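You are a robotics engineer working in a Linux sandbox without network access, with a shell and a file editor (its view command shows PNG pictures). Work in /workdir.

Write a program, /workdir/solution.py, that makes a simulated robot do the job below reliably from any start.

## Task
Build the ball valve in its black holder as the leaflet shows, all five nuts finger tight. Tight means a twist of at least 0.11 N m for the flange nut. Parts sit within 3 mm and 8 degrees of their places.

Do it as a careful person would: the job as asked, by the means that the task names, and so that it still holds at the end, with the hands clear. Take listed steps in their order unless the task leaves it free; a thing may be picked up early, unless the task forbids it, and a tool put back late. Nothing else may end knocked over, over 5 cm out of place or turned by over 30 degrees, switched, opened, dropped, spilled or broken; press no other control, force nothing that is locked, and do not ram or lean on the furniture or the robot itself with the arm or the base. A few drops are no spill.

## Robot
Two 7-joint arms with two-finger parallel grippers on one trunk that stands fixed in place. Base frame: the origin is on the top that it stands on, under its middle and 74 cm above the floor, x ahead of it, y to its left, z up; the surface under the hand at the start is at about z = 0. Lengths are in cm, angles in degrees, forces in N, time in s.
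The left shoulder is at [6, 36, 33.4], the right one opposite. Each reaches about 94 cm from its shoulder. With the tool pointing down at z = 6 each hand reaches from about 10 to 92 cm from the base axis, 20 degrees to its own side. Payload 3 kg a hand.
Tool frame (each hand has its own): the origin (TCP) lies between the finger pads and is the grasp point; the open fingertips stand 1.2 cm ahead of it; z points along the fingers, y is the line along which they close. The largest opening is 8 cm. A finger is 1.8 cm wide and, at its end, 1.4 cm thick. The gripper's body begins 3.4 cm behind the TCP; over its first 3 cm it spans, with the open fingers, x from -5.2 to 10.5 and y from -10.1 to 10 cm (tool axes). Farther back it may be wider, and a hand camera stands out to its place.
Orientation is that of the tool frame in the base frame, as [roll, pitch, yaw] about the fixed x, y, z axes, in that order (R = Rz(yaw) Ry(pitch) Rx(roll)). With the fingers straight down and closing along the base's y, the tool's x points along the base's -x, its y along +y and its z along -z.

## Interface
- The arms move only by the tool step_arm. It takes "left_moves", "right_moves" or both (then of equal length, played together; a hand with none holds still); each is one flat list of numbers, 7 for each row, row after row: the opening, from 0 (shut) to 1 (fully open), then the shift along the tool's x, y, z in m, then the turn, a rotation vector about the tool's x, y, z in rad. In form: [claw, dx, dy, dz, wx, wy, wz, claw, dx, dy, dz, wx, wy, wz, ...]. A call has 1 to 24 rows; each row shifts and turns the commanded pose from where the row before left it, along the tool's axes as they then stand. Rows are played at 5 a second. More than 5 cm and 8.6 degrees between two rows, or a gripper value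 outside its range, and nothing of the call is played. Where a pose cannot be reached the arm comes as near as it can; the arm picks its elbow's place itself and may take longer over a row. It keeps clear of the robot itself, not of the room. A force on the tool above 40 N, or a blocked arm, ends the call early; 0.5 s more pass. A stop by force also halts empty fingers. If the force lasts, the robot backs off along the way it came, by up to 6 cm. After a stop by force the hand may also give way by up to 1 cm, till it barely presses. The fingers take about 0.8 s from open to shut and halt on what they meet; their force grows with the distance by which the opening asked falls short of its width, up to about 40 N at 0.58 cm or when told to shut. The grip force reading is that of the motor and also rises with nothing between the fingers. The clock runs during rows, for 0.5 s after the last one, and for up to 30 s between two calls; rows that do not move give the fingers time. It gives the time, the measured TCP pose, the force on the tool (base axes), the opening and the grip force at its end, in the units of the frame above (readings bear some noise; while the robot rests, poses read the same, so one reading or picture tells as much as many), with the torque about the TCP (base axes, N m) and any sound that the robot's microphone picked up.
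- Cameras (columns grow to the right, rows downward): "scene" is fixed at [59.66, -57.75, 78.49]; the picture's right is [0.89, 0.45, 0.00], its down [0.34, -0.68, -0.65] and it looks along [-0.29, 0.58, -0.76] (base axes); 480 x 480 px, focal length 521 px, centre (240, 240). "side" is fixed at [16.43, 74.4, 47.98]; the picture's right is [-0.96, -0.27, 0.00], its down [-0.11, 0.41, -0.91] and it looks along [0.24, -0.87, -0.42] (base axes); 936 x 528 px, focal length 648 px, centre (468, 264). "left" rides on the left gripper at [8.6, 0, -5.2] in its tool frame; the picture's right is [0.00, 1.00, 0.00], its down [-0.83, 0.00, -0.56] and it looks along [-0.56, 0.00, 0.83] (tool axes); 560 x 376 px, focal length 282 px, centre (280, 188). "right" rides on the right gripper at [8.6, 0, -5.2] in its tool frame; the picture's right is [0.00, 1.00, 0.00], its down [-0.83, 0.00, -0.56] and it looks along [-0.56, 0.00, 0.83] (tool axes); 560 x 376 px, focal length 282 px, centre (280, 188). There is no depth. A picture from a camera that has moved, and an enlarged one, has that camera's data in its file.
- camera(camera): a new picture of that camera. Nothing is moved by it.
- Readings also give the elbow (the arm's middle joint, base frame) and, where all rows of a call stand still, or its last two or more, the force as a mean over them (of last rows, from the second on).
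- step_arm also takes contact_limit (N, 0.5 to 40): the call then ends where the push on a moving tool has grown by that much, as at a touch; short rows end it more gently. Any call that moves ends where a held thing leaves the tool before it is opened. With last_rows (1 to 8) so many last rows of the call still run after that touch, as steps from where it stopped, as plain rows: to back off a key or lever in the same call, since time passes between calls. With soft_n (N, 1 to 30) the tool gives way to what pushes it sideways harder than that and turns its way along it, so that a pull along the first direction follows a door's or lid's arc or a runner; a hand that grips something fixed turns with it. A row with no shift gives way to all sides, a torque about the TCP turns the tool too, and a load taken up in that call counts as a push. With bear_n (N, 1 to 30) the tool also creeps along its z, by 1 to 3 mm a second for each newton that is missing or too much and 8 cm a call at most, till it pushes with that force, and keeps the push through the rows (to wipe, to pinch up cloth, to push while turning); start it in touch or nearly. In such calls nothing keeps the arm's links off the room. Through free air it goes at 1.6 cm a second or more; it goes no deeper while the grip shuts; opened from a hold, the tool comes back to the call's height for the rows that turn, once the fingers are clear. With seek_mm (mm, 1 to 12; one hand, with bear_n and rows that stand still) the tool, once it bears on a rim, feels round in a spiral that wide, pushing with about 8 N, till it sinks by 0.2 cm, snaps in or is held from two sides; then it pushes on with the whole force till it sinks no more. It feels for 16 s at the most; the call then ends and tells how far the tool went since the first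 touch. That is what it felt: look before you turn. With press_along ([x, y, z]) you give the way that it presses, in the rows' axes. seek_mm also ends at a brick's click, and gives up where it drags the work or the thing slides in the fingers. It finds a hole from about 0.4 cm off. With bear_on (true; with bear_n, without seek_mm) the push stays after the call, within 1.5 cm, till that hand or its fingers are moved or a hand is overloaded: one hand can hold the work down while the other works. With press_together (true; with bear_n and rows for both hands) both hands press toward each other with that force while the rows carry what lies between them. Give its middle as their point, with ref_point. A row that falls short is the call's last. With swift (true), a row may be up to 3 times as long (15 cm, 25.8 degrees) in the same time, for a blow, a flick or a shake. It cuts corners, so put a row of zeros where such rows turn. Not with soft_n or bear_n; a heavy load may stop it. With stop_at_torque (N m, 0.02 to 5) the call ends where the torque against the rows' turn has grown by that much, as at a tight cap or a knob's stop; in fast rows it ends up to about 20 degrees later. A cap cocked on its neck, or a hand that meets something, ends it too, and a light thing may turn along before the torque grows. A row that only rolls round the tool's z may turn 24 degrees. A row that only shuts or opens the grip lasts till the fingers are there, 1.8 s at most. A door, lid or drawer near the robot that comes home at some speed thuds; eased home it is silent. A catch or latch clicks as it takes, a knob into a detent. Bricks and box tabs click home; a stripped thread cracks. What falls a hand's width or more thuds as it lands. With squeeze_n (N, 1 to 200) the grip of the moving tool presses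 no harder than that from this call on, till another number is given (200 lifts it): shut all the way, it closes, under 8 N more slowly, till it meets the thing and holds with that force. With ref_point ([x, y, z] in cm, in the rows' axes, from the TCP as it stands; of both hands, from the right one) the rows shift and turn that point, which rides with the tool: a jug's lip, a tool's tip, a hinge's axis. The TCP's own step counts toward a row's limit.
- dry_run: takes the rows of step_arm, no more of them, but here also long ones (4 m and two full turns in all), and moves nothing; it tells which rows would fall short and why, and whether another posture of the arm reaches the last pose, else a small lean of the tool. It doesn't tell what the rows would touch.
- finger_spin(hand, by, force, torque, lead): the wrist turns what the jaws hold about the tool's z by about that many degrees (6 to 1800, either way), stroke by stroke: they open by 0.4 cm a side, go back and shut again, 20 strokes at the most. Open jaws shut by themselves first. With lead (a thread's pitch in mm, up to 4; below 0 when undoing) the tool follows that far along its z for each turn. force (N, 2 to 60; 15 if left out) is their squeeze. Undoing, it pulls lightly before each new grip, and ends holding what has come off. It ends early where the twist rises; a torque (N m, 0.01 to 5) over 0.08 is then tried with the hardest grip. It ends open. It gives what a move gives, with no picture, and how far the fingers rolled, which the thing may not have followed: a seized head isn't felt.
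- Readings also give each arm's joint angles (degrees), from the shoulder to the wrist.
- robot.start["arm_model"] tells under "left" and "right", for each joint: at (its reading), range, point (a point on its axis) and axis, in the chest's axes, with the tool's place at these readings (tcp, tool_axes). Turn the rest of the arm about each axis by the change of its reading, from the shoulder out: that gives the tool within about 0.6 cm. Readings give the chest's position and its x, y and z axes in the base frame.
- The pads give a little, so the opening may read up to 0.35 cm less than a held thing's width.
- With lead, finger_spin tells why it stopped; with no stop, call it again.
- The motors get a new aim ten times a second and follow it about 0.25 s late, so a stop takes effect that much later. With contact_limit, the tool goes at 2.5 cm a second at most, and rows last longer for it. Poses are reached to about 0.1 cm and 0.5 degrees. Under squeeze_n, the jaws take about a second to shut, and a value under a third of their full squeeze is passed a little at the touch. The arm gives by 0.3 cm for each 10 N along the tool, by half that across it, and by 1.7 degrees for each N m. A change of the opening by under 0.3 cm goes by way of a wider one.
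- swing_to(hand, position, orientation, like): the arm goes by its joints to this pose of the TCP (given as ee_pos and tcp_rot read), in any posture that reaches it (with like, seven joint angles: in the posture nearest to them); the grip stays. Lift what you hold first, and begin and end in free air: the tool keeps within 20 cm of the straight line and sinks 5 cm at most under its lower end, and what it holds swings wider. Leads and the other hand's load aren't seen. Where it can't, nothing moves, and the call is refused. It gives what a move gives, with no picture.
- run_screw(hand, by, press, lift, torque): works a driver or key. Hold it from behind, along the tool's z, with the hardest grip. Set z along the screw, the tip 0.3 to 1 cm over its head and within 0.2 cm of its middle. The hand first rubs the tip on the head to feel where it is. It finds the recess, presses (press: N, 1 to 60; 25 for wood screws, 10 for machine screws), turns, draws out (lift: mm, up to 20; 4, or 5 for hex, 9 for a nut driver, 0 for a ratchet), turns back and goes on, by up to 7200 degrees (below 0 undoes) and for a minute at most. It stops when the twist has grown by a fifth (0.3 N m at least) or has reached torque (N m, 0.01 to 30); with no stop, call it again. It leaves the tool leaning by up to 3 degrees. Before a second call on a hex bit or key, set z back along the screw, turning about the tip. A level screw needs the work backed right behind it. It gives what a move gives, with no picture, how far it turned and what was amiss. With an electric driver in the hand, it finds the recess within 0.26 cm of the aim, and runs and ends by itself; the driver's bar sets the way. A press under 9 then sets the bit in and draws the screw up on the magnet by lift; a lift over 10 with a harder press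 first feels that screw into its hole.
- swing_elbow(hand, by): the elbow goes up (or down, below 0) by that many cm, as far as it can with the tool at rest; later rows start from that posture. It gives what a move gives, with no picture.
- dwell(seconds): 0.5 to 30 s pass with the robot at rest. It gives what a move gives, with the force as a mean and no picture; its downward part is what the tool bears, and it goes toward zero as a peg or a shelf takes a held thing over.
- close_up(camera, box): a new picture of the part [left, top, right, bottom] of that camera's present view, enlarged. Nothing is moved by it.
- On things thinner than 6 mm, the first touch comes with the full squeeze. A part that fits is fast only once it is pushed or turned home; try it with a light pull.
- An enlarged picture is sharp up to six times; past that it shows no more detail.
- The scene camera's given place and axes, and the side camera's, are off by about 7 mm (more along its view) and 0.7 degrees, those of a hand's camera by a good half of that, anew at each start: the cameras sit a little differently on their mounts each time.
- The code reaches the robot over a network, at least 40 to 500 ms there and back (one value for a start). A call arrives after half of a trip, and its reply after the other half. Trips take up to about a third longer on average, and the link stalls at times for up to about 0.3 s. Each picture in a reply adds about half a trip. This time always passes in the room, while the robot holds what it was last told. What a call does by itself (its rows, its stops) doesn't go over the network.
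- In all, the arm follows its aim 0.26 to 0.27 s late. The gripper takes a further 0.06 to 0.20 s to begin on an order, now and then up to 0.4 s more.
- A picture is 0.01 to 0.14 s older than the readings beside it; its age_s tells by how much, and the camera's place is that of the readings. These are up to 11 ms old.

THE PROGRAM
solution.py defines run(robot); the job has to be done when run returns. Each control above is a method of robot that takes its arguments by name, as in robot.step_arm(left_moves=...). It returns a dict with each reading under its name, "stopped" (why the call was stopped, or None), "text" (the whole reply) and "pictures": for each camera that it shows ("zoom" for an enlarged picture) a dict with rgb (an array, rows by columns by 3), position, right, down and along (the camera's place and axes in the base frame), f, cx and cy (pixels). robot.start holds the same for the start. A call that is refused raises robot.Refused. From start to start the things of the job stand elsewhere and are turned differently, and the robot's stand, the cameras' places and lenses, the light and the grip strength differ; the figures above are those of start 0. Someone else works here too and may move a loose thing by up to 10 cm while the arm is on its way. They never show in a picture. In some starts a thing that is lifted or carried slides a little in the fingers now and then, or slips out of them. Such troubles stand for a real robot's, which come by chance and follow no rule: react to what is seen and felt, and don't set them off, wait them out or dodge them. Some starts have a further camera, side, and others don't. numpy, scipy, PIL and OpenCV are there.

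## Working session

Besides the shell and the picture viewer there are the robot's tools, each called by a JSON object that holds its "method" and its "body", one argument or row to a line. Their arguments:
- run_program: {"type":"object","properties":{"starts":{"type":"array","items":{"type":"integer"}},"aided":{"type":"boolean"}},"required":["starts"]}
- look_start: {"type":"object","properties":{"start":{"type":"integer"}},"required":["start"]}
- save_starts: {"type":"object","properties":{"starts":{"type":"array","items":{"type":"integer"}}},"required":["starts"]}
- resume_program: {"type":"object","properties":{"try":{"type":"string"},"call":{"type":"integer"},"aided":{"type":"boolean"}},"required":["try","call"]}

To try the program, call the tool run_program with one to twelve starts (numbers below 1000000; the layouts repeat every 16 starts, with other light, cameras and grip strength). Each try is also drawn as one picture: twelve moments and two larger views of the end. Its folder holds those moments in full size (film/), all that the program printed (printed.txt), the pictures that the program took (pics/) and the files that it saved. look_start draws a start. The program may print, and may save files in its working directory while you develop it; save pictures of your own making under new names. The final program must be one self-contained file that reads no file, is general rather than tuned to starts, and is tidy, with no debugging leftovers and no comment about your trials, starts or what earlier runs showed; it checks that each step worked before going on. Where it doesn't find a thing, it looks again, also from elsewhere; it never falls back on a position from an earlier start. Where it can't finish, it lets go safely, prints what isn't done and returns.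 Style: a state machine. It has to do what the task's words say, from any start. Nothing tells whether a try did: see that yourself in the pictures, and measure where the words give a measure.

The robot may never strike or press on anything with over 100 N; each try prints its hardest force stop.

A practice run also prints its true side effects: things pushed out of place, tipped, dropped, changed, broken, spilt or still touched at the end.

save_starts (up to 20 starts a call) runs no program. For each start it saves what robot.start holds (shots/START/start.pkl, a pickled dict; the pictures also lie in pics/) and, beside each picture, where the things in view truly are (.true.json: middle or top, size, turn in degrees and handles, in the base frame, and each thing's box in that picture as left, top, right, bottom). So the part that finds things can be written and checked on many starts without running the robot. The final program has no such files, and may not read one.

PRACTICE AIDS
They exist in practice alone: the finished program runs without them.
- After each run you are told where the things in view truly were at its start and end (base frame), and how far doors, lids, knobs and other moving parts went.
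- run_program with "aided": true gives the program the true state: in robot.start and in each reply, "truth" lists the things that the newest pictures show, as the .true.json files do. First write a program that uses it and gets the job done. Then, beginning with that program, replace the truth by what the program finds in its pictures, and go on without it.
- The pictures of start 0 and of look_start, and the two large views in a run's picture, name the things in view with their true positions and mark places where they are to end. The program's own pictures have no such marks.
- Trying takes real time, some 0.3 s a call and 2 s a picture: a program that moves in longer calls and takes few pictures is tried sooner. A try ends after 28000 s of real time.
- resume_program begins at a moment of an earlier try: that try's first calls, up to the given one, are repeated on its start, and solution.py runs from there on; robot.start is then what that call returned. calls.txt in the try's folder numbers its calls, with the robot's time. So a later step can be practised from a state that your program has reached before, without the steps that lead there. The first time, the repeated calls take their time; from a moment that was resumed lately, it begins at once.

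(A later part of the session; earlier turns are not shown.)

```bash
cd /workdir; wc -l src/*
```

```text
   104 src/a_head.py
   223 src/b_shapes.py
   153 src/c_parts.py
   233 src/d_vision.py
   268 src/e_finding.py
    64 src/f_kinematics.py
    58 src/g_terrain.py
   205 src/h_arm.py
   311 src/i_bench.py
   285 src/j_grips.py
    87 src/k_nuts.py
   578 src/l_job.py
  2569 total
```

```bash
cd /workdir; cat src/a_head.py src/g_terrain.py src/h_arm.py
```

```text
"""Assemble the ball valve in its holder with two arms.

Lengths are in cm and angles in degrees.  Poses are 4 x 4 matrices in the base frame.
"""
import contextlib
import copy
import functools
import itertools
from dataclasses import dataclass, field, replace

import cv2
import numpy as np
from scipy import ndimage
from scipy.spatial.transform import Rotation

# ---------------------------------------------------------------- geometry

X, Y, Z = np.eye(3)


def unit(v):
    v = np.asarray(v, float)
    return v / np.sqrt((v * v).sum(-1, keepdims=True) + 1e-24)


def frame(origin=(0, 0, 0), rotation=None):
    pose = np.eye(4)
    pose[:3, 3] = origin
    if rotation is not None:
        pose[:3, :3] = rotation
    return pose


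def shift(x=0.0, y=0.0, z=0.0):
    return frame((x, y, z))


def turn(axis, degrees):
    return frame(rotation=cv2.Rodrigues(unit(axis) * np.radians(degrees))[0])


def inverse(pose):
    return frame(-pose[:3, :3].T @ pose[:3, 3], pose[:3, :3].T)


def apply(pose, points):
    return np.asarray(points, float) @ pose[:3, :3].T + pose[:3, 3]


def rotvec(rotation):
    return Rotation.from_matrix(rotation[:3, :3]).as_rotvec()


def angle_of(rotation):
    return np.degrees(np.arccos(np.clip((np.trace(rotation[:3, :3]) - 1) / 2, -1, 1)))


def angle_between(a, b):
    return np.degrees(np.arccos(np.clip(unit(a) @ unit(b), -1, 1)))


def yaw_of(pose):
    return np.degrees(np.arctan2(pose[1, 0], pose[0, 0]))


def tilt_of(pose):
    return angle_between(pose[:3, 2], Z)


def headings(count):
    """Level directions, evenly spread."""
    angles = np.linspace(0, 2 * np.pi, count, endpoint=False)
    return np.c_[np.cos(angles), np.sin(angles), np.zeros(count)]


def either_way(*angles):
    return tuple(sorted({sign * angle for angle in angles for sign in (1, -1)}))


def wrap(degrees, period=360.0):
    return (degrees + period / 2) % period - period / 2


def distance(a, b):
    return float(np.linalg.norm(a[:3, 3] - b[:3, 3]))


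def align(a, b):
    """The shortest turn that takes direction a to direction b."""
    axis = np.cross(a, b)
    if np.linalg.norm(axis) < 1e-9:
        axis = np.cross(a, X if abs(a[0]) < 0.9 else Y)
    return turn(axis, angle_between(a, b))


def nudged(pose, step):
    """The pose shifted by step[:3] and turned about its origin by step[3:] (rad), in base axes."""
    return frame(pose[:3, 3] + step[:3], cv2.Rodrigues(np.array(step[3:], float))[0] @ pose[:3, :3])


def between(a, b, share):
    return nudged(a, share * np.r_[b[:3, 3] - a[:3, 3], rotvec(b[:3, :3] @ a[:3, :3].T)])


# ---------------------------------------------------------------- keeping clear


def block_points(slab, spacing):
    """Points on a block's front face and along its edges, or all round a cylinder."""
    if slab.outline.radius:
        heights = np.linspace(slab.low, slab.high, 4)
        return np.array([[*xy, z] for xy in slab.outline.sample(spacing)[0] for z in heights])
    low, high = slab.hull().min(0), slab.hull().max(0)
    points = np.array(list(itertools.product(*(np.linspace(a, b, int(np.ceil((b - a) / spacing)) + 1)
                                               for a, b in zip(low, high)))))
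    faces = (np.isclose(points, low) | np.isclose(points, high)).sum(1)
    return points[(faces >= 2) | np.isclose(points[:, 2], high[2])]


FINGER_POINTS = np.vstack([block_points(slab, spacing) for slab, spacing in zip(finger_blocks(0.002), (0.3, 0.5, 0.6) * 2)])
BODY_POINTS = np.vstack([block_points(slab, spacing)
                         for slab, spacing in zip(HAND_BLOCKS, (0.6, 1.0, 0.8, 0.8, 0.8, 2.0, 2.5))])


def finger_points(opening):
    return FINGER_POINTS + np.outer(np.sign(FINGER_POINTS[:, 1]) * opening / 2, Y)


class Terrain:
    """Height maps of everything on the table, each grown sideways by one of the margins."""

    MARGINS = (0.1, 0.3, 0.8)
    CORNER, CELLS, CELL = np.array([-30.0, -105.0]), (1350, 2100), 0.1

    def __init__(self, bodies):
        self.maps = np.zeros((len(self.MARGINS), *self.CELLS), np.float32)
        hulls = [apply(pose, slab.hull()) for shape, pose in bodies for slab in shape.solids]
        for hull in sorted(hulls, key=lambda points: points[:, 2].max()):
            cells = (hull[:, :2] - self.CORNER)[:, ::-1] / self.CELL - 0.5
            polygon = cv2.convexHull(np.round(cells * 16).astype(np.int32))
            for heights, margin in zip(self.maps, self.MARGINS):
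                cv2.fillConvexPoly(heights, polygon, hull[:, 2].max(), shift=4)
                cv2.polylines(heights, [polygon], True, hull[:, 2].max(), round(2 * margin / self.CELL) - 1, shift=4)

    def height(self, points, level=0):
        cells = ((np.asarray(points)[..., :2] - self.CORNER) / self.CELL).astype(np.int32)
        return self.maps[level, np.clip(cells[..., 0], 0, self.CELLS[0] - 1), np.clip(cells[..., 1], 0, self.CELLS[1] - 1)]

    def gaps(self, poses, points):
        """For each pose and margin, how far the lowest of the points stays above what is under it."""
        placed = points @ poses[:, :3, :3].transpose(0, 2, 1) + poses[:, None, :3, 3]
        return np.stack([(placed[..., 2] - self.height(placed, level)).min(1) for level in range(len(self.MARGINS))], axis=1)

    def hand_gaps(self, poses, *openings):
        fingers = np.vstack([finger_points(opening) for opening in openings])
        return np.minimum(self.gaps(poses, fingers), self.gaps(poses, BODY_POINTS) - 0.15)

    def in_sight(self, point, eye):
        ray = point + np.outer(np.arange(3.0, np.linalg.norm(eye - point), 0.5), unit(eye - point))
        return bool((ray[:, 2] > self.height(ray, 2)).all())


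# ---------------------------------------------------------------- the arms

CRUISE = 33.0  # the height from which a hand may swing freely over the leaflet
WIDE_OPEN = 8.0
DOWN = turn(Y, 180)
FOLDED, ERECT = (-45, 0, 100, 0, 125, 0), (0, 0, 55, 0, 125, 0)  # joints two to seven


def pointing(yaw, pitch=0.0):
    """Fingers down, the camera looking toward yaw; a positive pitch steepens its view."""
    return turn(Z, yaw) @ turn(Y, pitch) @ DOWN


def at_height(pose, z):
    return shift(z=z - pose[2, 3]) @ pose


class Arm:
    """One arm with its gripper and camera.  Both arms share the readings."""

    def __init__(self, robot, name, readings):
        self.robot, self.name, self.readings = robot, name, readings
        chest = frame(readings["chest position"], np.transpose(readings["chest axes"]))
        self.chain = Chain(readings["arm_model"][name], chest)
        self.base = self.chain.points[0] * [1, 1, 0]
        self.mount = np.eye(4)
        self.camera_offset = np.zeros(3)
        self.aim = self.pose
        self.claw = WIDE_OPEN
        self.parked = None
        self.room = None
        self.steadying = False

    @property
    def pose(self):
        rotation = Rotation.from_euler("xyz", self.readings[f"{self.name}_tcp_rot"], degrees=True)
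        return frame(self.readings[f"{self.name}_ee_pos"], rotation.as_matrix())

    @property
    def joints(self):
        return np.radians(self.readings[f"{self.name}_joint angles"])

    @property
    def opening(self):
        return self.readings[f"{self.name}_opening"]

    def bearing(self, point):
        return np.degrees(np.arctan2(*(point - self.base)[1::-1]))

    def postures(self, poses):
        """A roomy elbow-up posture for each pose, and its degrees to the nearest joint limit (-1: out of reach)."""
        elbows = np.repeat([0.0, 40.0, -40.0], len(poses))
        goals = np.tile(poses, (3, 1, 1))
        joints, reached = self.chain.solve(goals, self.chain.seeds(goals, elbows), 30, 0.1)
        margins = np.where(reached, self.chain.margin(joints), -1).reshape(3, -1)
        best = np.argmax(np.minimum(margins, 8) - [[0], [0.5], [0.5]], axis=0)
        each = np.arange(len(poses))
        return joints.reshape(3, -1, 7)[best, each], margins[best, each]

    def rolls(self, degrees, sink):
        """Quick rows that roll the tool about its own axis and shift it along that."""
        count = int(np.ceil(abs(degrees) / 23.5))
        return [[self.claw / WIDE_OPEN, 0, 0, sink / 100 / count, 0, 0, np.radians(degrees) / count]] * count

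    def rows(self, poses, step, turn_step=8.0):
        rows, last = [], self.aim
        for pose in poses:
            count = int(np.ceil(max(distance(last, pose) / step, angle_of(inverse(last) @ pose) / turn_step, 1e-3)))
            path = [between(last, pose, k / count) for k in range(count + 1)]
            for a, b in zip(path, path[1:]):
                change = inverse(a) @ b
                rows.append([self.claw / WIDE_OPEN, *(change[:3, 3] / 100), *rotvec(change)])
            last = pose
        return rows

    def play(self, rows, **options):
        """Play rows and return why they were stopped, if they were."""
        stopped = None
        for first in range(0, len(rows), 24):
            batch = np.array(rows[first:first + 24], float)
            reply = self.robot.step_arm(**{f"{self.name}_moves": batch.ravel().tolist()}, **options)
            self.readings.update(reply)
            self.parked, stopped = None, reply["stopped"]
            for row in batch:
                self.aim = self.aim @ frame(100 * row[1:4], Rotation.from_rotvec(row[4:]).as_matrix())
            astray = distance(self.aim, self.pose) > 0.8 or angle_of(inverse(self.aim) @ self.pose) > 5
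            if stopped or astray or "out of reach" in reply["text"]:
                self.aim = self.pose
                return stopped or "out of reach"
        return stopped

    def move(self, *poses, step=4.0, turn_step=8.0, **options):
        return self.play(self.rows(poses, step, turn_step), **options)

    def home_in(self, *poses, **options):
        """A move whose first stretch makes up for how far the tool now stands from its aim."""
        lag = self.aim @ inverse(self.pose)
        return self.move(*[lag @ pose for pose in poses], **options)

    def sink_to(self, pose):
        """Come down to the pose in the plane of the pads, ever more gently, unless something is in the way."""
        up = unit(Z - pose[2, 1] * pose[:3, 1])
        return self.move(frame(1.6 * up) @ pose, step=1.5) \
            or self.move(frame(0.45 * up) @ pose, step=0.25, contact_limit=4) \
            or self.home_in(pose, step=0.15, contact_limit=4)

    def feel_in(self):
        """Bear down lightly and feel round till what is held sinks in."""
        self.play(self.pause(2), bear_n=6, seek_mm=3, press_along=(-self.aim[2, :3]).tolist())
        self.aim = self.pose

    def can_move(self, *poses):
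        rows = np.array(self.rows(poses, 1e3, 1e3))
        return "fall short" not in self.robot.dry_run(**{f"{self.name}_moves": rows.ravel().tolist()})["text"]

    def pause(self, count=1):
        """Rows that stand still, so that the fingers can move."""
        return [[self.claw / WIDE_OPEN, 0, 0, 0, 0, 0, 0]] * count

    def set_opening(self, opening):
        self.claw = min(opening, WIDE_OPEN)
        return self.play(self.pause(2))

    def rise(self, height=CRUISE):
        if self.aim[2, 3] < height - 1 and self.move(at_height(self.aim, height)):
            self.move(at_height(self.aim, height))

    def swing(self, pose, joints):
        """Go by the joints, by way of more open air if the room is in the way, and say whether it got there."""
        ends = np.array([self.pose, pose])
        ends[:, :3, 3] += 15 * unit(self.base * [1, 0.5, 0] + [32, 0, 42] - ends[:, :3, 3])
        detours = self.chain.solve(ends, np.array([self.joints, joints]))[0]
        for route in ([], detours[1:], detours[:1], detours):
            stops = [self.joints, *route, joints]
            way = np.vstack([np.linspace(a, b, 16)[2:] for a, b in zip(stops, stops[1:])])
            if self.room.hand_gaps(self.chain.forward(way)[0], WIDE_OPEN)[:, 2].min() >= 0:
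                return all(self.leap(self.chain.forward(via[None])[0][0], via) for via in route) and self.leap(pose, joints)
        return False

    def leap(self, pose, joints):
        angles = Rotation.from_matrix(pose[:3, :3]).as_euler("xyz", degrees=True)
        try:
            reply = self.robot.swing_to(hand=self.name, position=pose[:3, 3].tolist(), orientation=angles.tolist(),
                                        like=np.degrees(joints).tolist())
        except self.robot.Refused:
            return False
        self.readings.update(reply)
        arrived = not reply["stopped"] and distance(pose, self.pose) < 0.6
        self.aim, self.parked = pose if arrived else self.pose, None
        return arrived

    def stand(self, posture, heading):
        joints = np.radians([np.clip(heading, -155, 155) * self.chain.axes[0, 2], *posture])
        return self.swing(self.chain.forward(joints[None])[0][0], joints)

    def travel(self, pose, joints):
        """Rise and swing to a high pose, if need be by way of the folded posture."""
        self.rise()
        if self.swing(pose, joints):
            return True
        if not all(self.stand(FOLDED, self.bearing(at[:3, 3])) for at in (self.aim, pose)):
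            return False
        return self.swing(pose, joints)

    def get_above(self, tool, joints):
        """Travel to a high pose from which the tool can sink straight to this pose, and say whether it can."""
        for height in (CRUISE, CRUISE - 6, CRUISE - 12):
            high = at_height(tool, max(height, tool[2, 3] + 6))
            (posture,), (reached,) = self.chain.solve(high[None], joints[None])
            if reached and self.chain.margin(posture) > 2:
                return self.travel(high, posture) and self.can_move(tool)
        return False

    def park(self, away_from):
        """Fold up; if the other arm is to work close by, turn away from there as well."""
        side = np.sign(self.base[1])
        near = np.linalg.norm((away_from - self.base)[:2]) < 38
        wanted = side * (np.clip(side * self.bearing(2 * self.base - away_from) % 360, 90, 150) if near else 15)
        if self.steadying or self.parked is not None and (not near or abs(wanted - self.parked) < 15):
            return
        if self.parked is None:
            self.rise()
            self.stand(FOLDED, self.bearing(self.aim[:3, 3]))
        if self.stand(FOLDED, wanted):
            if near:
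                self.stand(ERECT, wanted)
            self.parked = wanted

    def picture(self, point=None, size=None):
        """A view from the hand's camera, enlarged round the point so that it is size cm high."""
        if point is None:
            reply = self.robot.camera(camera=self.name)
        else:
            lens = self.readings["lenses"][self.name]
            local = apply(inverse(self.pose @ CAMERA @ self.mount), point)
            whole = np.array(lens["rgb"].shape[1::-1])
            box = whole * np.clip(size * lens["f"] / local[2] / whole[1], 1 / 6, 1)
            corner = np.clip(local[:2] / local[2] * lens["f"] + whole / 2 - box / 2, 0, whole - box)
            reply = self.robot.close_up(camera=self.name, box=np.r_[corner, corner + box].round().astype(int).tolist())
        picture, = reply["pictures"].values()
        view = View({**picture, "position": picture["position"] - self.camera_offset}, self.mount)
        view.blockers.append((Shape(finger_blocks(self.opening), 5.0), self.pose))
        return view
```

```bash
cd /workdir; cat src/i_bench.py src/k_nuts.py
```

```text
# ---------------------------------------------------------------- what is known of the bench


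class Trouble(Exception):
    """Something did not go as it should."""


@dataclass
class Goals:
    """Poses to which a part may be brought, what each costs, and from how high above them it may be let go."""
    poses: np.ndarray
    costs: np.ndarray
    drop: float


class Bench:
    """Where things stand, and the looking that finds it out."""

    WALL = Shape([block((-150, 150), (47, 60), (0, 200))], 50.0)

    def __init__(self, robot, wanted):
        readings = {**robot.start, "lenses": robot.start["pictures"]}
        self.arms = [Arm(robot, name, readings) for name in ("left", "right")]
        self.active = None
        self.holder = self.leaflet = self.room = self.ground = None
        self.calibrated = False
        self.wanted = wanted  # the kind of each part that is still loose
        self.built = {}  # the poses of the parts that are in place, by their shapes
        self.spots = []
        self.blanks = []  # spots that turned out to be nothing
        self.chart()

    def bulky(self):
        bodies = [(TRUNK, np.eye(4))] + [(ARM_FOOT, frame(arm.base)) for arm in self.arms]
        bodies += [(Shape(HAND_BLOCKS + finger_blocks(arm.opening), 5.0), arm.pose) for arm in self.arms if arm.steadying]
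        return bodies + ([] if self.leaflet is None else [(LEAFLET_STAND, self.leaflet)])

    def fixed(self):
        return [] if self.holder is None else [(shape, self.holder) for shape in (HOLDER, TRAYS, RACKS, PEGS)]

    def scenery(self):
        return self.bulky() + self.fixed() + ([] if self.holder is None else [(self.WALL, self.holder)])

    def assembly(self):
        return [(shape, pose) for shape, poses in self.built.items() for pose in poses]

    def chart(self):
        self.room = Terrain(self.scenery() + self.assembly())
        self.ground = Terrain([] if self.holder is None else [(TRAYS, self.holder), (SHOULDERS, self.holder)])
        for arm in self.arms:
            arm.room = self.room

    def terrain(self, without=None):
        """Everything on the table but one spot or one built part's shape."""
        berths = [(TRUNK_BERTH, np.eye(4))] + [(ARM_BERTH, frame(arm.base)) for arm in self.arms]
        return Terrain(self.scenery() + berths + [body for body in self.assembly() if body[0] is not without]
                       + [spot.body for spot in self.spots if spot is not without])

    def blocked(self, view):
        """The view, knowing what may stand in its way."""
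        view.blockers += [(RACKS, self.holder), (HOLDER, self.holder)] + self.assembly()
        return view

    def close_view(self, arm, point, size):
        return self.blocked(arm.picture(point, size))

    def other(self, arm):
        return self.arms[1 - self.arms.index(arm)]

    def use(self, arm, *points):
        """Get the other arm out of the way of work at these points."""
        other = self.other(arm)
        other.park(min(points, key=lambda point: np.linalg.norm(point - other.base)))
        self.active = arm

    def awkwardness(self, arm, point):
        return 0.02 * abs(np.linalg.norm(point - arm.base) - 47) + 0.28 * (arm is not self.active)

    def arms_for(self, point):
        """Both arms, the better placed one first."""
        return sorted(self.arms, key=lambda arm: self.awkwardness(arm, point))

    def look(self, arm, point, size, unlike=(), pitches=(0, 16, 32), height=CRUISE):
        """A view of the point from a high place, from another side than the earlier views, or None."""
        poses = np.array([aimed(pointing(arm.bearing(point) + yaw, pitch), point, height)
                          for yaw in range(-180, 180, 30) for pitch in pitches])
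        eyes = (poses @ CAMERA)[:, :3, 3]
        joints, margins = arm.postures(poses)
        usable = (margins > 3) & (self.room.hand_gaps(poses, WIDE_OPEN)[:, 2] > 2)
        costs = np.abs(joints - arm.joints).max(1) + 3 * np.array([not self.room.in_sight(point, eye) for eye in eyes])
        costs += 0.03 * (pitches[-1] - np.tile(pitches, 12)) * (size > 20)
        for view in unlike:
            costs += 0.12 * np.maximum(42 - np.array([angle_between(eye - point, view.eye - point) for eye in eyes]), 0)
        for k in [k for k in np.argsort(costs) if usable[k]][:4]:
            self.use(arm, point)
            if arm.travel(poses[k], joints[k]):
                return self.masked(arm.picture(point, size) if size < 70 else arm.picture())
        return None

    def masked(self, view):
        for shape, pose in self.bulky():
            view.mask(shape.solids, pose)
        return view

    def find_fixtures(self):
        """Find the holder, the trays and the leaflet, and calibrate both hand cameras on the holder."""
        for point in np.array([[34, 0, 0], [34, 25, 0], [34, -25, 0], [50, 0, 0], [25, 0, 0]], float):
            arm = self.arms_for(point)[0]
            view = self.look(arm, point, 70, pitches=(32,), height=43)
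            self.holder = find_holder(view) if view else None
            if self.holder is not None:
                break
        else:
            raise Trouble("the holder is not to be seen")
        self.chart()
        views = []
        for x in (0, -15, 15, 0):
            views += filter(None, [self.look(arm, apply(self.holder, [x, 17, 3]), 70, views, (16, 32), 43)])
            self.leaflet = find_leaflet(views, self.holder) if views else None
            if self.leaflet is not None:
                break
        else:
            raise Trouble("the leaflet is not to be seen")
        self.chart()
        self.calibrate()

    def calibrate(self):
        middle = apply(self.holder, [0, 0, 4])
        views, offsets = {}, []
        for arm in sorted(self.arms, key=lambda arm: arm is not self.active):
            self.use(arm, middle)
            views[arm] = []
            for yaw, pitch, height, aside in ((0, 30, CRUISE, 17), (0, 30, CRUISE, -17), (-80, 5, CRUISE, 0),
                                              (80, 5, CRUISE, 0), (70, 15, 15, 0), (0, 5, 15, 0), (-70, 15, 15, 0)):
                choices = np.array([aimed(pointing(arm.bearing(middle) + yaw + extra, pitch), middle, height) @ shift(y=aside)
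                                    for extra in (0, -20, 20, -40, 40)])
                high = np.array([at_height(pose, CRUISE) for pose in choices])
                joints, margins = arm.postures(np.concatenate([high, choices]))
                usable = (margins.reshape(2, -1).min(0) > 3) & (self.room.hand_gaps(choices, WIDE_OPEN)[:, 2] > 2)
                for k in np.flatnonzero(usable)[:2]:
                    if arm.travel(high[k], joints[k]) and (height == CRUISE or not arm.move(choices[k])):
                        views[arm].append(arm.picture(middle, 17))
                        offsets.append(views[arm][-1].reported[:3, 3] - (arm.pose @ CAMERA)[:3, 3])
                        break
        offset = np.median(offsets, axis=0)
        for view in itertools.chain(*views.values()):
            view.reported = shift(*-offset) @ view.reported
        mounts, self.holder = calibrate(views, self.holder)
        for arm in self.arms:
            arm.mount, arm.camera_offset = mounts[arm], arm.camera_offset + offset
            if len(views[arm]) < 4 or support(HOLDER_MARKS, self.holder, views[arm], 0.06) < 0.5:
                raise Trouble(f"the {arm.name} camera could not be calibrated")
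        self.calibrated = True
        self.chart()

    def sweep(self, points):
        """Views from above that between them show these points of the table."""
        points = points[Terrain(self.bulky() + [(HOLDER, self.holder)]).height(points, 2) < 1]
        views, tries = [], np.zeros(len(points))
        while len(points):
            nearer = np.argmin([np.linalg.norm(points - arm.base, axis=1) for arm in self.arms], axis=0)
            own = (nearer == self.arms.index(self.active)) ^ (tries == 1)
            arm = self.active = self.active if own.any() else self.other(self.active)
            pool = points[own] if own.any() else points
            near = np.linalg.norm(pool[:, None] - pool, axis=2) < 15
            group = pool[near[np.argmax(near.sum(1))]]
            middle = group[np.argmin(np.linalg.norm(group - group.mean(0), axis=1))]
            view = self.look(arm, middle, 29, height=CRUISE + 4)
            tries[np.linalg.norm(points - middle, axis=1) < 8] += 1
            left = tries < 3
            if view:
                view.mask(HOLDER.solids, self.holder)
                views.append(view)
                left &= ~view.shows(points, 20)
            points, tries = points[left], tries[left]
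        return views

    def survey(self, area, kinds=KINDS):
        """Note what lies on the part of the table that these points cover."""
        area = area[apply(inverse(self.holder), area)[:, 1] < 39]
        views = self.sweep(area)
        for view in views:
            view.mask(LEAFLET_STAND.solids, self.leaflet, 8)
            for shape, pose in [(RACKS, self.holder)] + self.assembly():
                view.mask(shape.solids, pose, 2)
        self.spots = [spot for spot in self.spots if np.linalg.norm(area - spot.point, axis=1).min() > 4]
        for kind, (x, y) in zip((SEAT, SEAT, BALL), (*SEAT_RACKS, BALL_CUP)):  # these places are worth a close look
            pose = self.holder @ shift(x, y, 0.8 - kind.lowest(UPRIGHT))
            if kind in self.wanted and np.linalg.norm(area - pose[:3, 3], axis=1).min() <= 4:
                self.spots.append(Spot(pose[:3, 3], {kind: (pose, 0.8)}))
                for view in views if kind is SEAT else ():
                    view.mask(kind.shape.solids, pose, 2)
        wanted = [kind for kind in kinds if kind in self.wanted]
        self.spots += find_spots(views, area, self.spots + self.blanks, wanted, self.ground)
        pegs = apply(self.holder, PEGS.rims[0])
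        for spot in self.spots:
            if not spot.views and np.linalg.norm((pegs - spot.point)[:, :2], axis=1).min() < 1:
                spot.guesses = {kind: (pose, worth - 0.15) for kind, (pose, worth) in spot.guesses.items()}

    def survey_round(self, point):
        self.survey(point * [1, 1, 0] + grid(16, 2.5))

    def table(self, margin=0.0):
        """Points that cover the part of the table where things lie."""
        spans = (np.arange(low - margin, high + margin, 2.5) for low, high in ((-45, 54), (-30, 29)))
        return apply(self.holder, list(itertools.product(*spans, [0])))

    def examine(self, spot, kind):
        """Look closely at a spot to learn what lies there, and just how."""
        earlier, known = spot.guesses[kind]
        point, size = earlier[:3, 3], 2 * kind.reach + 5
        kinds = [each for each in spot.guesses if each is kind or each in self.wanted and spot.merit(each) > 0.6]
        views = []
        for arm in self.arms_for(point):
            while len(views) < 3 and (view := self.look(arm, point, size, views)):
                views.append(self.blocked(view))
                if len(views) > 1:
                    spot.guesses = {each: locate(each, views, point, 1.5, self.ground, earlier if each is kind else None)
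                                    for each in kinds}
                    if not 0.6 < spot.merit(kind) < 0.95:
                        break
            if len(views) > 1:
                break
        spot.views = views
        expected = known > 0.95 and spot.kind is kind and distance(spot.pose, earlier) < 0.4
        if len(views) < 2 or not self.plausible(spot, expected):
            self.spots.remove(spot)
            self.blanks.append(Spot(point, {kind: (frame(point), 0.0)}))
            return False
        found = spot.kind
        spot.guesses = {found: (settled(found, spot.pose, views, self.ground), spot.merit(found))}
        spot.point = spot.pose[:3, 3]
        self.spots = [other for other in self.spots if other.views or not spot.covers(other.pose[:3, 3], 0.5)]
        return found is kind

    def plausible(self, spot, expected):
        """Whether the close views bear out a part at the spot, which is not merely a feature of the fixtures."""
        kind = spot.kind
        if kind is None or not expected and spot.merit(kind) < (0.8 if kind.reach < 4 else 0.74):
            return False
        rims = apply(inverse(self.holder) @ spot.pose, kind.shape.rims[0])
        return kind.reach > 3 or PEGS.depth(rims).max() < 0.2 and HOLDER.depth(rims).max() < 0.4

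    def find(self, kind, passed=()):
        """A part of this kind, freshly examined.  Where one has gone from its spot, it is sought round there."""
        def urgency(spot):
            return spot.promise(kind) + 0.03 * max(15 - np.linalg.norm(spot.point - under_lever), 0) * (kind is NUT)

        self.blanks, under_lever = [], apply(self.holder, 8 * X)  # a nut there is out of reach once the lever is on
        for margin in (None, 0, 10):
            if margin is not None:
                self.survey(self.table(margin))
            for _ in range(8):
                spots = [spot for spot in self.spots if spot.promise(kind) > 0.3 and spot not in passed]
                if not spots:
                    break
                spot = max(spots, key=urgency)
                sure = spot.kind is kind and spot.merit(kind) > 0.85
                if self.examine(spot, kind):
                    if self.wanted.count(kind) == 1:
                        self.forget(kind, spot)
                    return spot
                if sure and spot not in self.spots:
                    self.survey_round(spot.point)
        raise Trouble(f"no {kind.name} is to be seen")

    def resting_places(self, kind, part, arm, terrain, anyhow=False):
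        """Goals on three open stretches of the table, for a part that now has this pose.

        Upright is best; a part on its side should point at the arm.  anyhow: it is let go as it hangs.
        """
        points = self.table()
        under = terrain.height(points[:, None] + grid(min(kind.reach, 7.5) + 2.5, 0.7), 2)
        crowding = (terrain.height(points[:, None] + grid(22, 3)) > 5).mean(1)
        costs = 8 * crowding + [self.awkwardness(arm, point) for point in points]
        costs += 0.1 * np.maximum(np.linalg.norm(points - arm.base, axis=1) - 60, 0)
        costs += 0.015 * np.linalg.norm(points - part[:3, 3], axis=1)
        costs += 100 * ((np.ptp(under, axis=1) > 0.1) | (under.max(1) > 1))
        rests = [rest for rest in kind.stable if tilt_of(rest) < 105]
        if kind in (NUT, PACKING_RING, BUSH):  # these drop upright from a slant
            rests += spun([turn(Y, tilt) @ turn(Z, 30) for tilt in (18, 30)], 20)
        if kind in (LEVER, GASKET):
            rests += spun([turn(X, roll) for roll in either_way(22 if kind is LEVER else 9)], 20)
        if anyhow:
            rests = spun([frame(rotation=part[:3, :3])], 15)
        poses, worths = [], []
        for _ in range(3):
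            k = np.argmin(costs)
            for rest in rests:
                poses.append(shift(*points[k, :2], under[k].max() - kind.lowest(rest)) @ rest)
                astray = angle_between(rest[:3, 2], arm.base - points[k]) / 90
                worths.append(tilt_of(rest) / 50 + (3 + astray) * (tilt_of(rest) > 60))
            costs += 50 * (np.linalg.norm(points - points[k], axis=1) < 15)
        poses = (np.array(poses)[:, None] @ np.array(kind.twins)).reshape(-1, 4, 4)
        return Goals(poses, np.repeat(worths, len(kind.twins)), 3 if anyhow else 0.3 if kind in (BALL, SEAT) else 0.7)

    def forget(self, kind, but):
        """No other spot can be of this kind."""
        for spot in self.spots:
            if spot is not but:
                spot.guesses.pop(kind, None)
        self.spots = [spot for spot in self.spots if spot.guesses]


def aimed(attitude, point, height):
    """The tool pose of this attitude and height whose camera looks at the point."""
    camera = attitude @ CAMERA
    away = (height + camera[2, 3] - point[2]) / camera[2, 2]
    return frame(point + away * camera[:3, 2] - camera[:3, 3]) @ attitude


# ---------------------------------------------------------------- turning nuts

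THREAD_PITCH = 0.125
SNUG = 0.1  # the twist, in N m, that ends the quick strokes
TIGHT = 0.17  # the twist that a nut is left with
TIGHT_ENOUGH = 0.12  # what has to do where the fingers keep slipping on the hexagon
PLAY = 7.0  # degrees that the hand rolls on a nut that does not turn till it bears the twist


class Spanner:
    """A hand that stands round a nut and turns it.  Rolls count clockwise as seen from above."""

    def __init__(self, bench, reach, nut):
        self.bench, self.arm, self.reach, self.nut = bench, reach.arm, reach, nut
        self.needed = TIGHT
        self.given = 0.0  # degrees that the nut has turned under the hardest grip

    @property
    def height(self):
        """Of the nut above its place."""
        return max(self.nut[2, 3] - self.reach.part[2, 3], 0.0)

    def tool(self, roll):
        axis = self.reach.part[:3, 3]
        return shift(z=self.height) @ frame(axis) @ turn(Z, -roll) @ frame(-axis) @ self.reach.tool

    def fasten(self):
        """Run the nut down, tighten it till it has borne the twist twice running, and draw back."""
        self.arm.sink_to(self.tool(-STROKE / 2))
        tries, borne = 3 * (self.height < 0.3), 0  # slow strokes to come, and those that met the twist
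        for _ in range(45):
            self.measure()
            if not tries:
                tries = 3 if self.spin(STROKE, 1.1, stop_at_torque=SNUG) else int(self.height < 0.3)
            elif not self.tighten():
                tries, borne = tries - 1, 0
            elif self.height > 0.45:  # jammed on the way down
                self.spin(-STROKE, 0)
                tries = 0
            elif (borne := borne + 1) == 2:
                self.measure()
                self.arm.move(shift(z=HOVER) @ self.arm.aim)
                return
        raise Trouble("it does not get tight")

    def spin(self, stroke, claw, **options):
        """One turn in quick strokes; says whether they were stopped."""
        arm, rows = self.arm, []
        if angle_of(inverse(arm.pose) @ self.tool(-stroke / 2)) > 3 or distance(arm.pose, self.tool(0)) > 0.04:
            arm.home_in(self.tool(-stroke / 2))
        for opening, degrees, sink in ((claw, stroke, THREAD_PITCH * stroke / 360), (self.reach.opening, -stroke, 0)) * 6:
            arm.claw = opening
            rows += arm.pause() + arm.rolls(degrees, sink)
        stopped = arm.play(rows, **options)
        if stopped:
            arm.set_opening(self.reach.opening)
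        return bool(stopped)

    def tighten(self):
        """One slow stroke with the hardest grip, set square on the flats.  Says whether the nut bore the twist."""
        arm = self.arm
        square = yaw_of(self.tool(0) @ inverse(self.reach.grip.tool)) - yaw_of(self.nut)
        arm.home_in(self.tool(wrap(square + 4, 60) - 6))
        start, arm.claw = arm.pose, 0
        stopped = arm.play(arm.pause(2) + arm.rolls(2.5, 0) * 8, stop_at_torque=self.needed) or ""
        rolled, opening = angle_of(inverse(start) @ arm.pose), arm.opening
        arm.set_opening(self.reach.opening)
        if "torque" not in stopped and opening > self.reach.grip.width + 0.04:  # the corners have forced the fingers apart
            self.needed = max(self.needed - 0.015, TIGHT_ENOUGH)
        else:
            self.given += max(rolled - PLAY, 0)
        return "torque" in stopped and opening > 1

    def measure(self):
        """Follow the nut's height and the turn of its hexagon; the stem may hide it at some rolls."""
        poses = [shift(z=self.height) @ self.reach.part @ turn(Z, yaw) for yaw in range(0, 60, 10)]
        for roll in (None, -STROKE / 2, STROKE / 2, 0):
            if roll is not None:
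                self.arm.home_in(self.tool(roll))
            view = self.bench.close_view(self.arm, self.nut[:3, 3], 4.2).without(NUT.shape)
            offsets = grid(0 if roll is None else 0.16, 0.08, np.arange(-0.25, 0.16, 0.04))
            found = search(NUT.shape, poses, [view], offsets, 0.05)[:2]
            nut, worth = best_fit(NUT, [pose for _, pose in found], [view], (0.03, 0.03, 0.1, 0.5, 0.5, 8))
            if worth > 0.8:
                self.nut = nut
                return
        raise Trouble("it is no longer to be seen")
```

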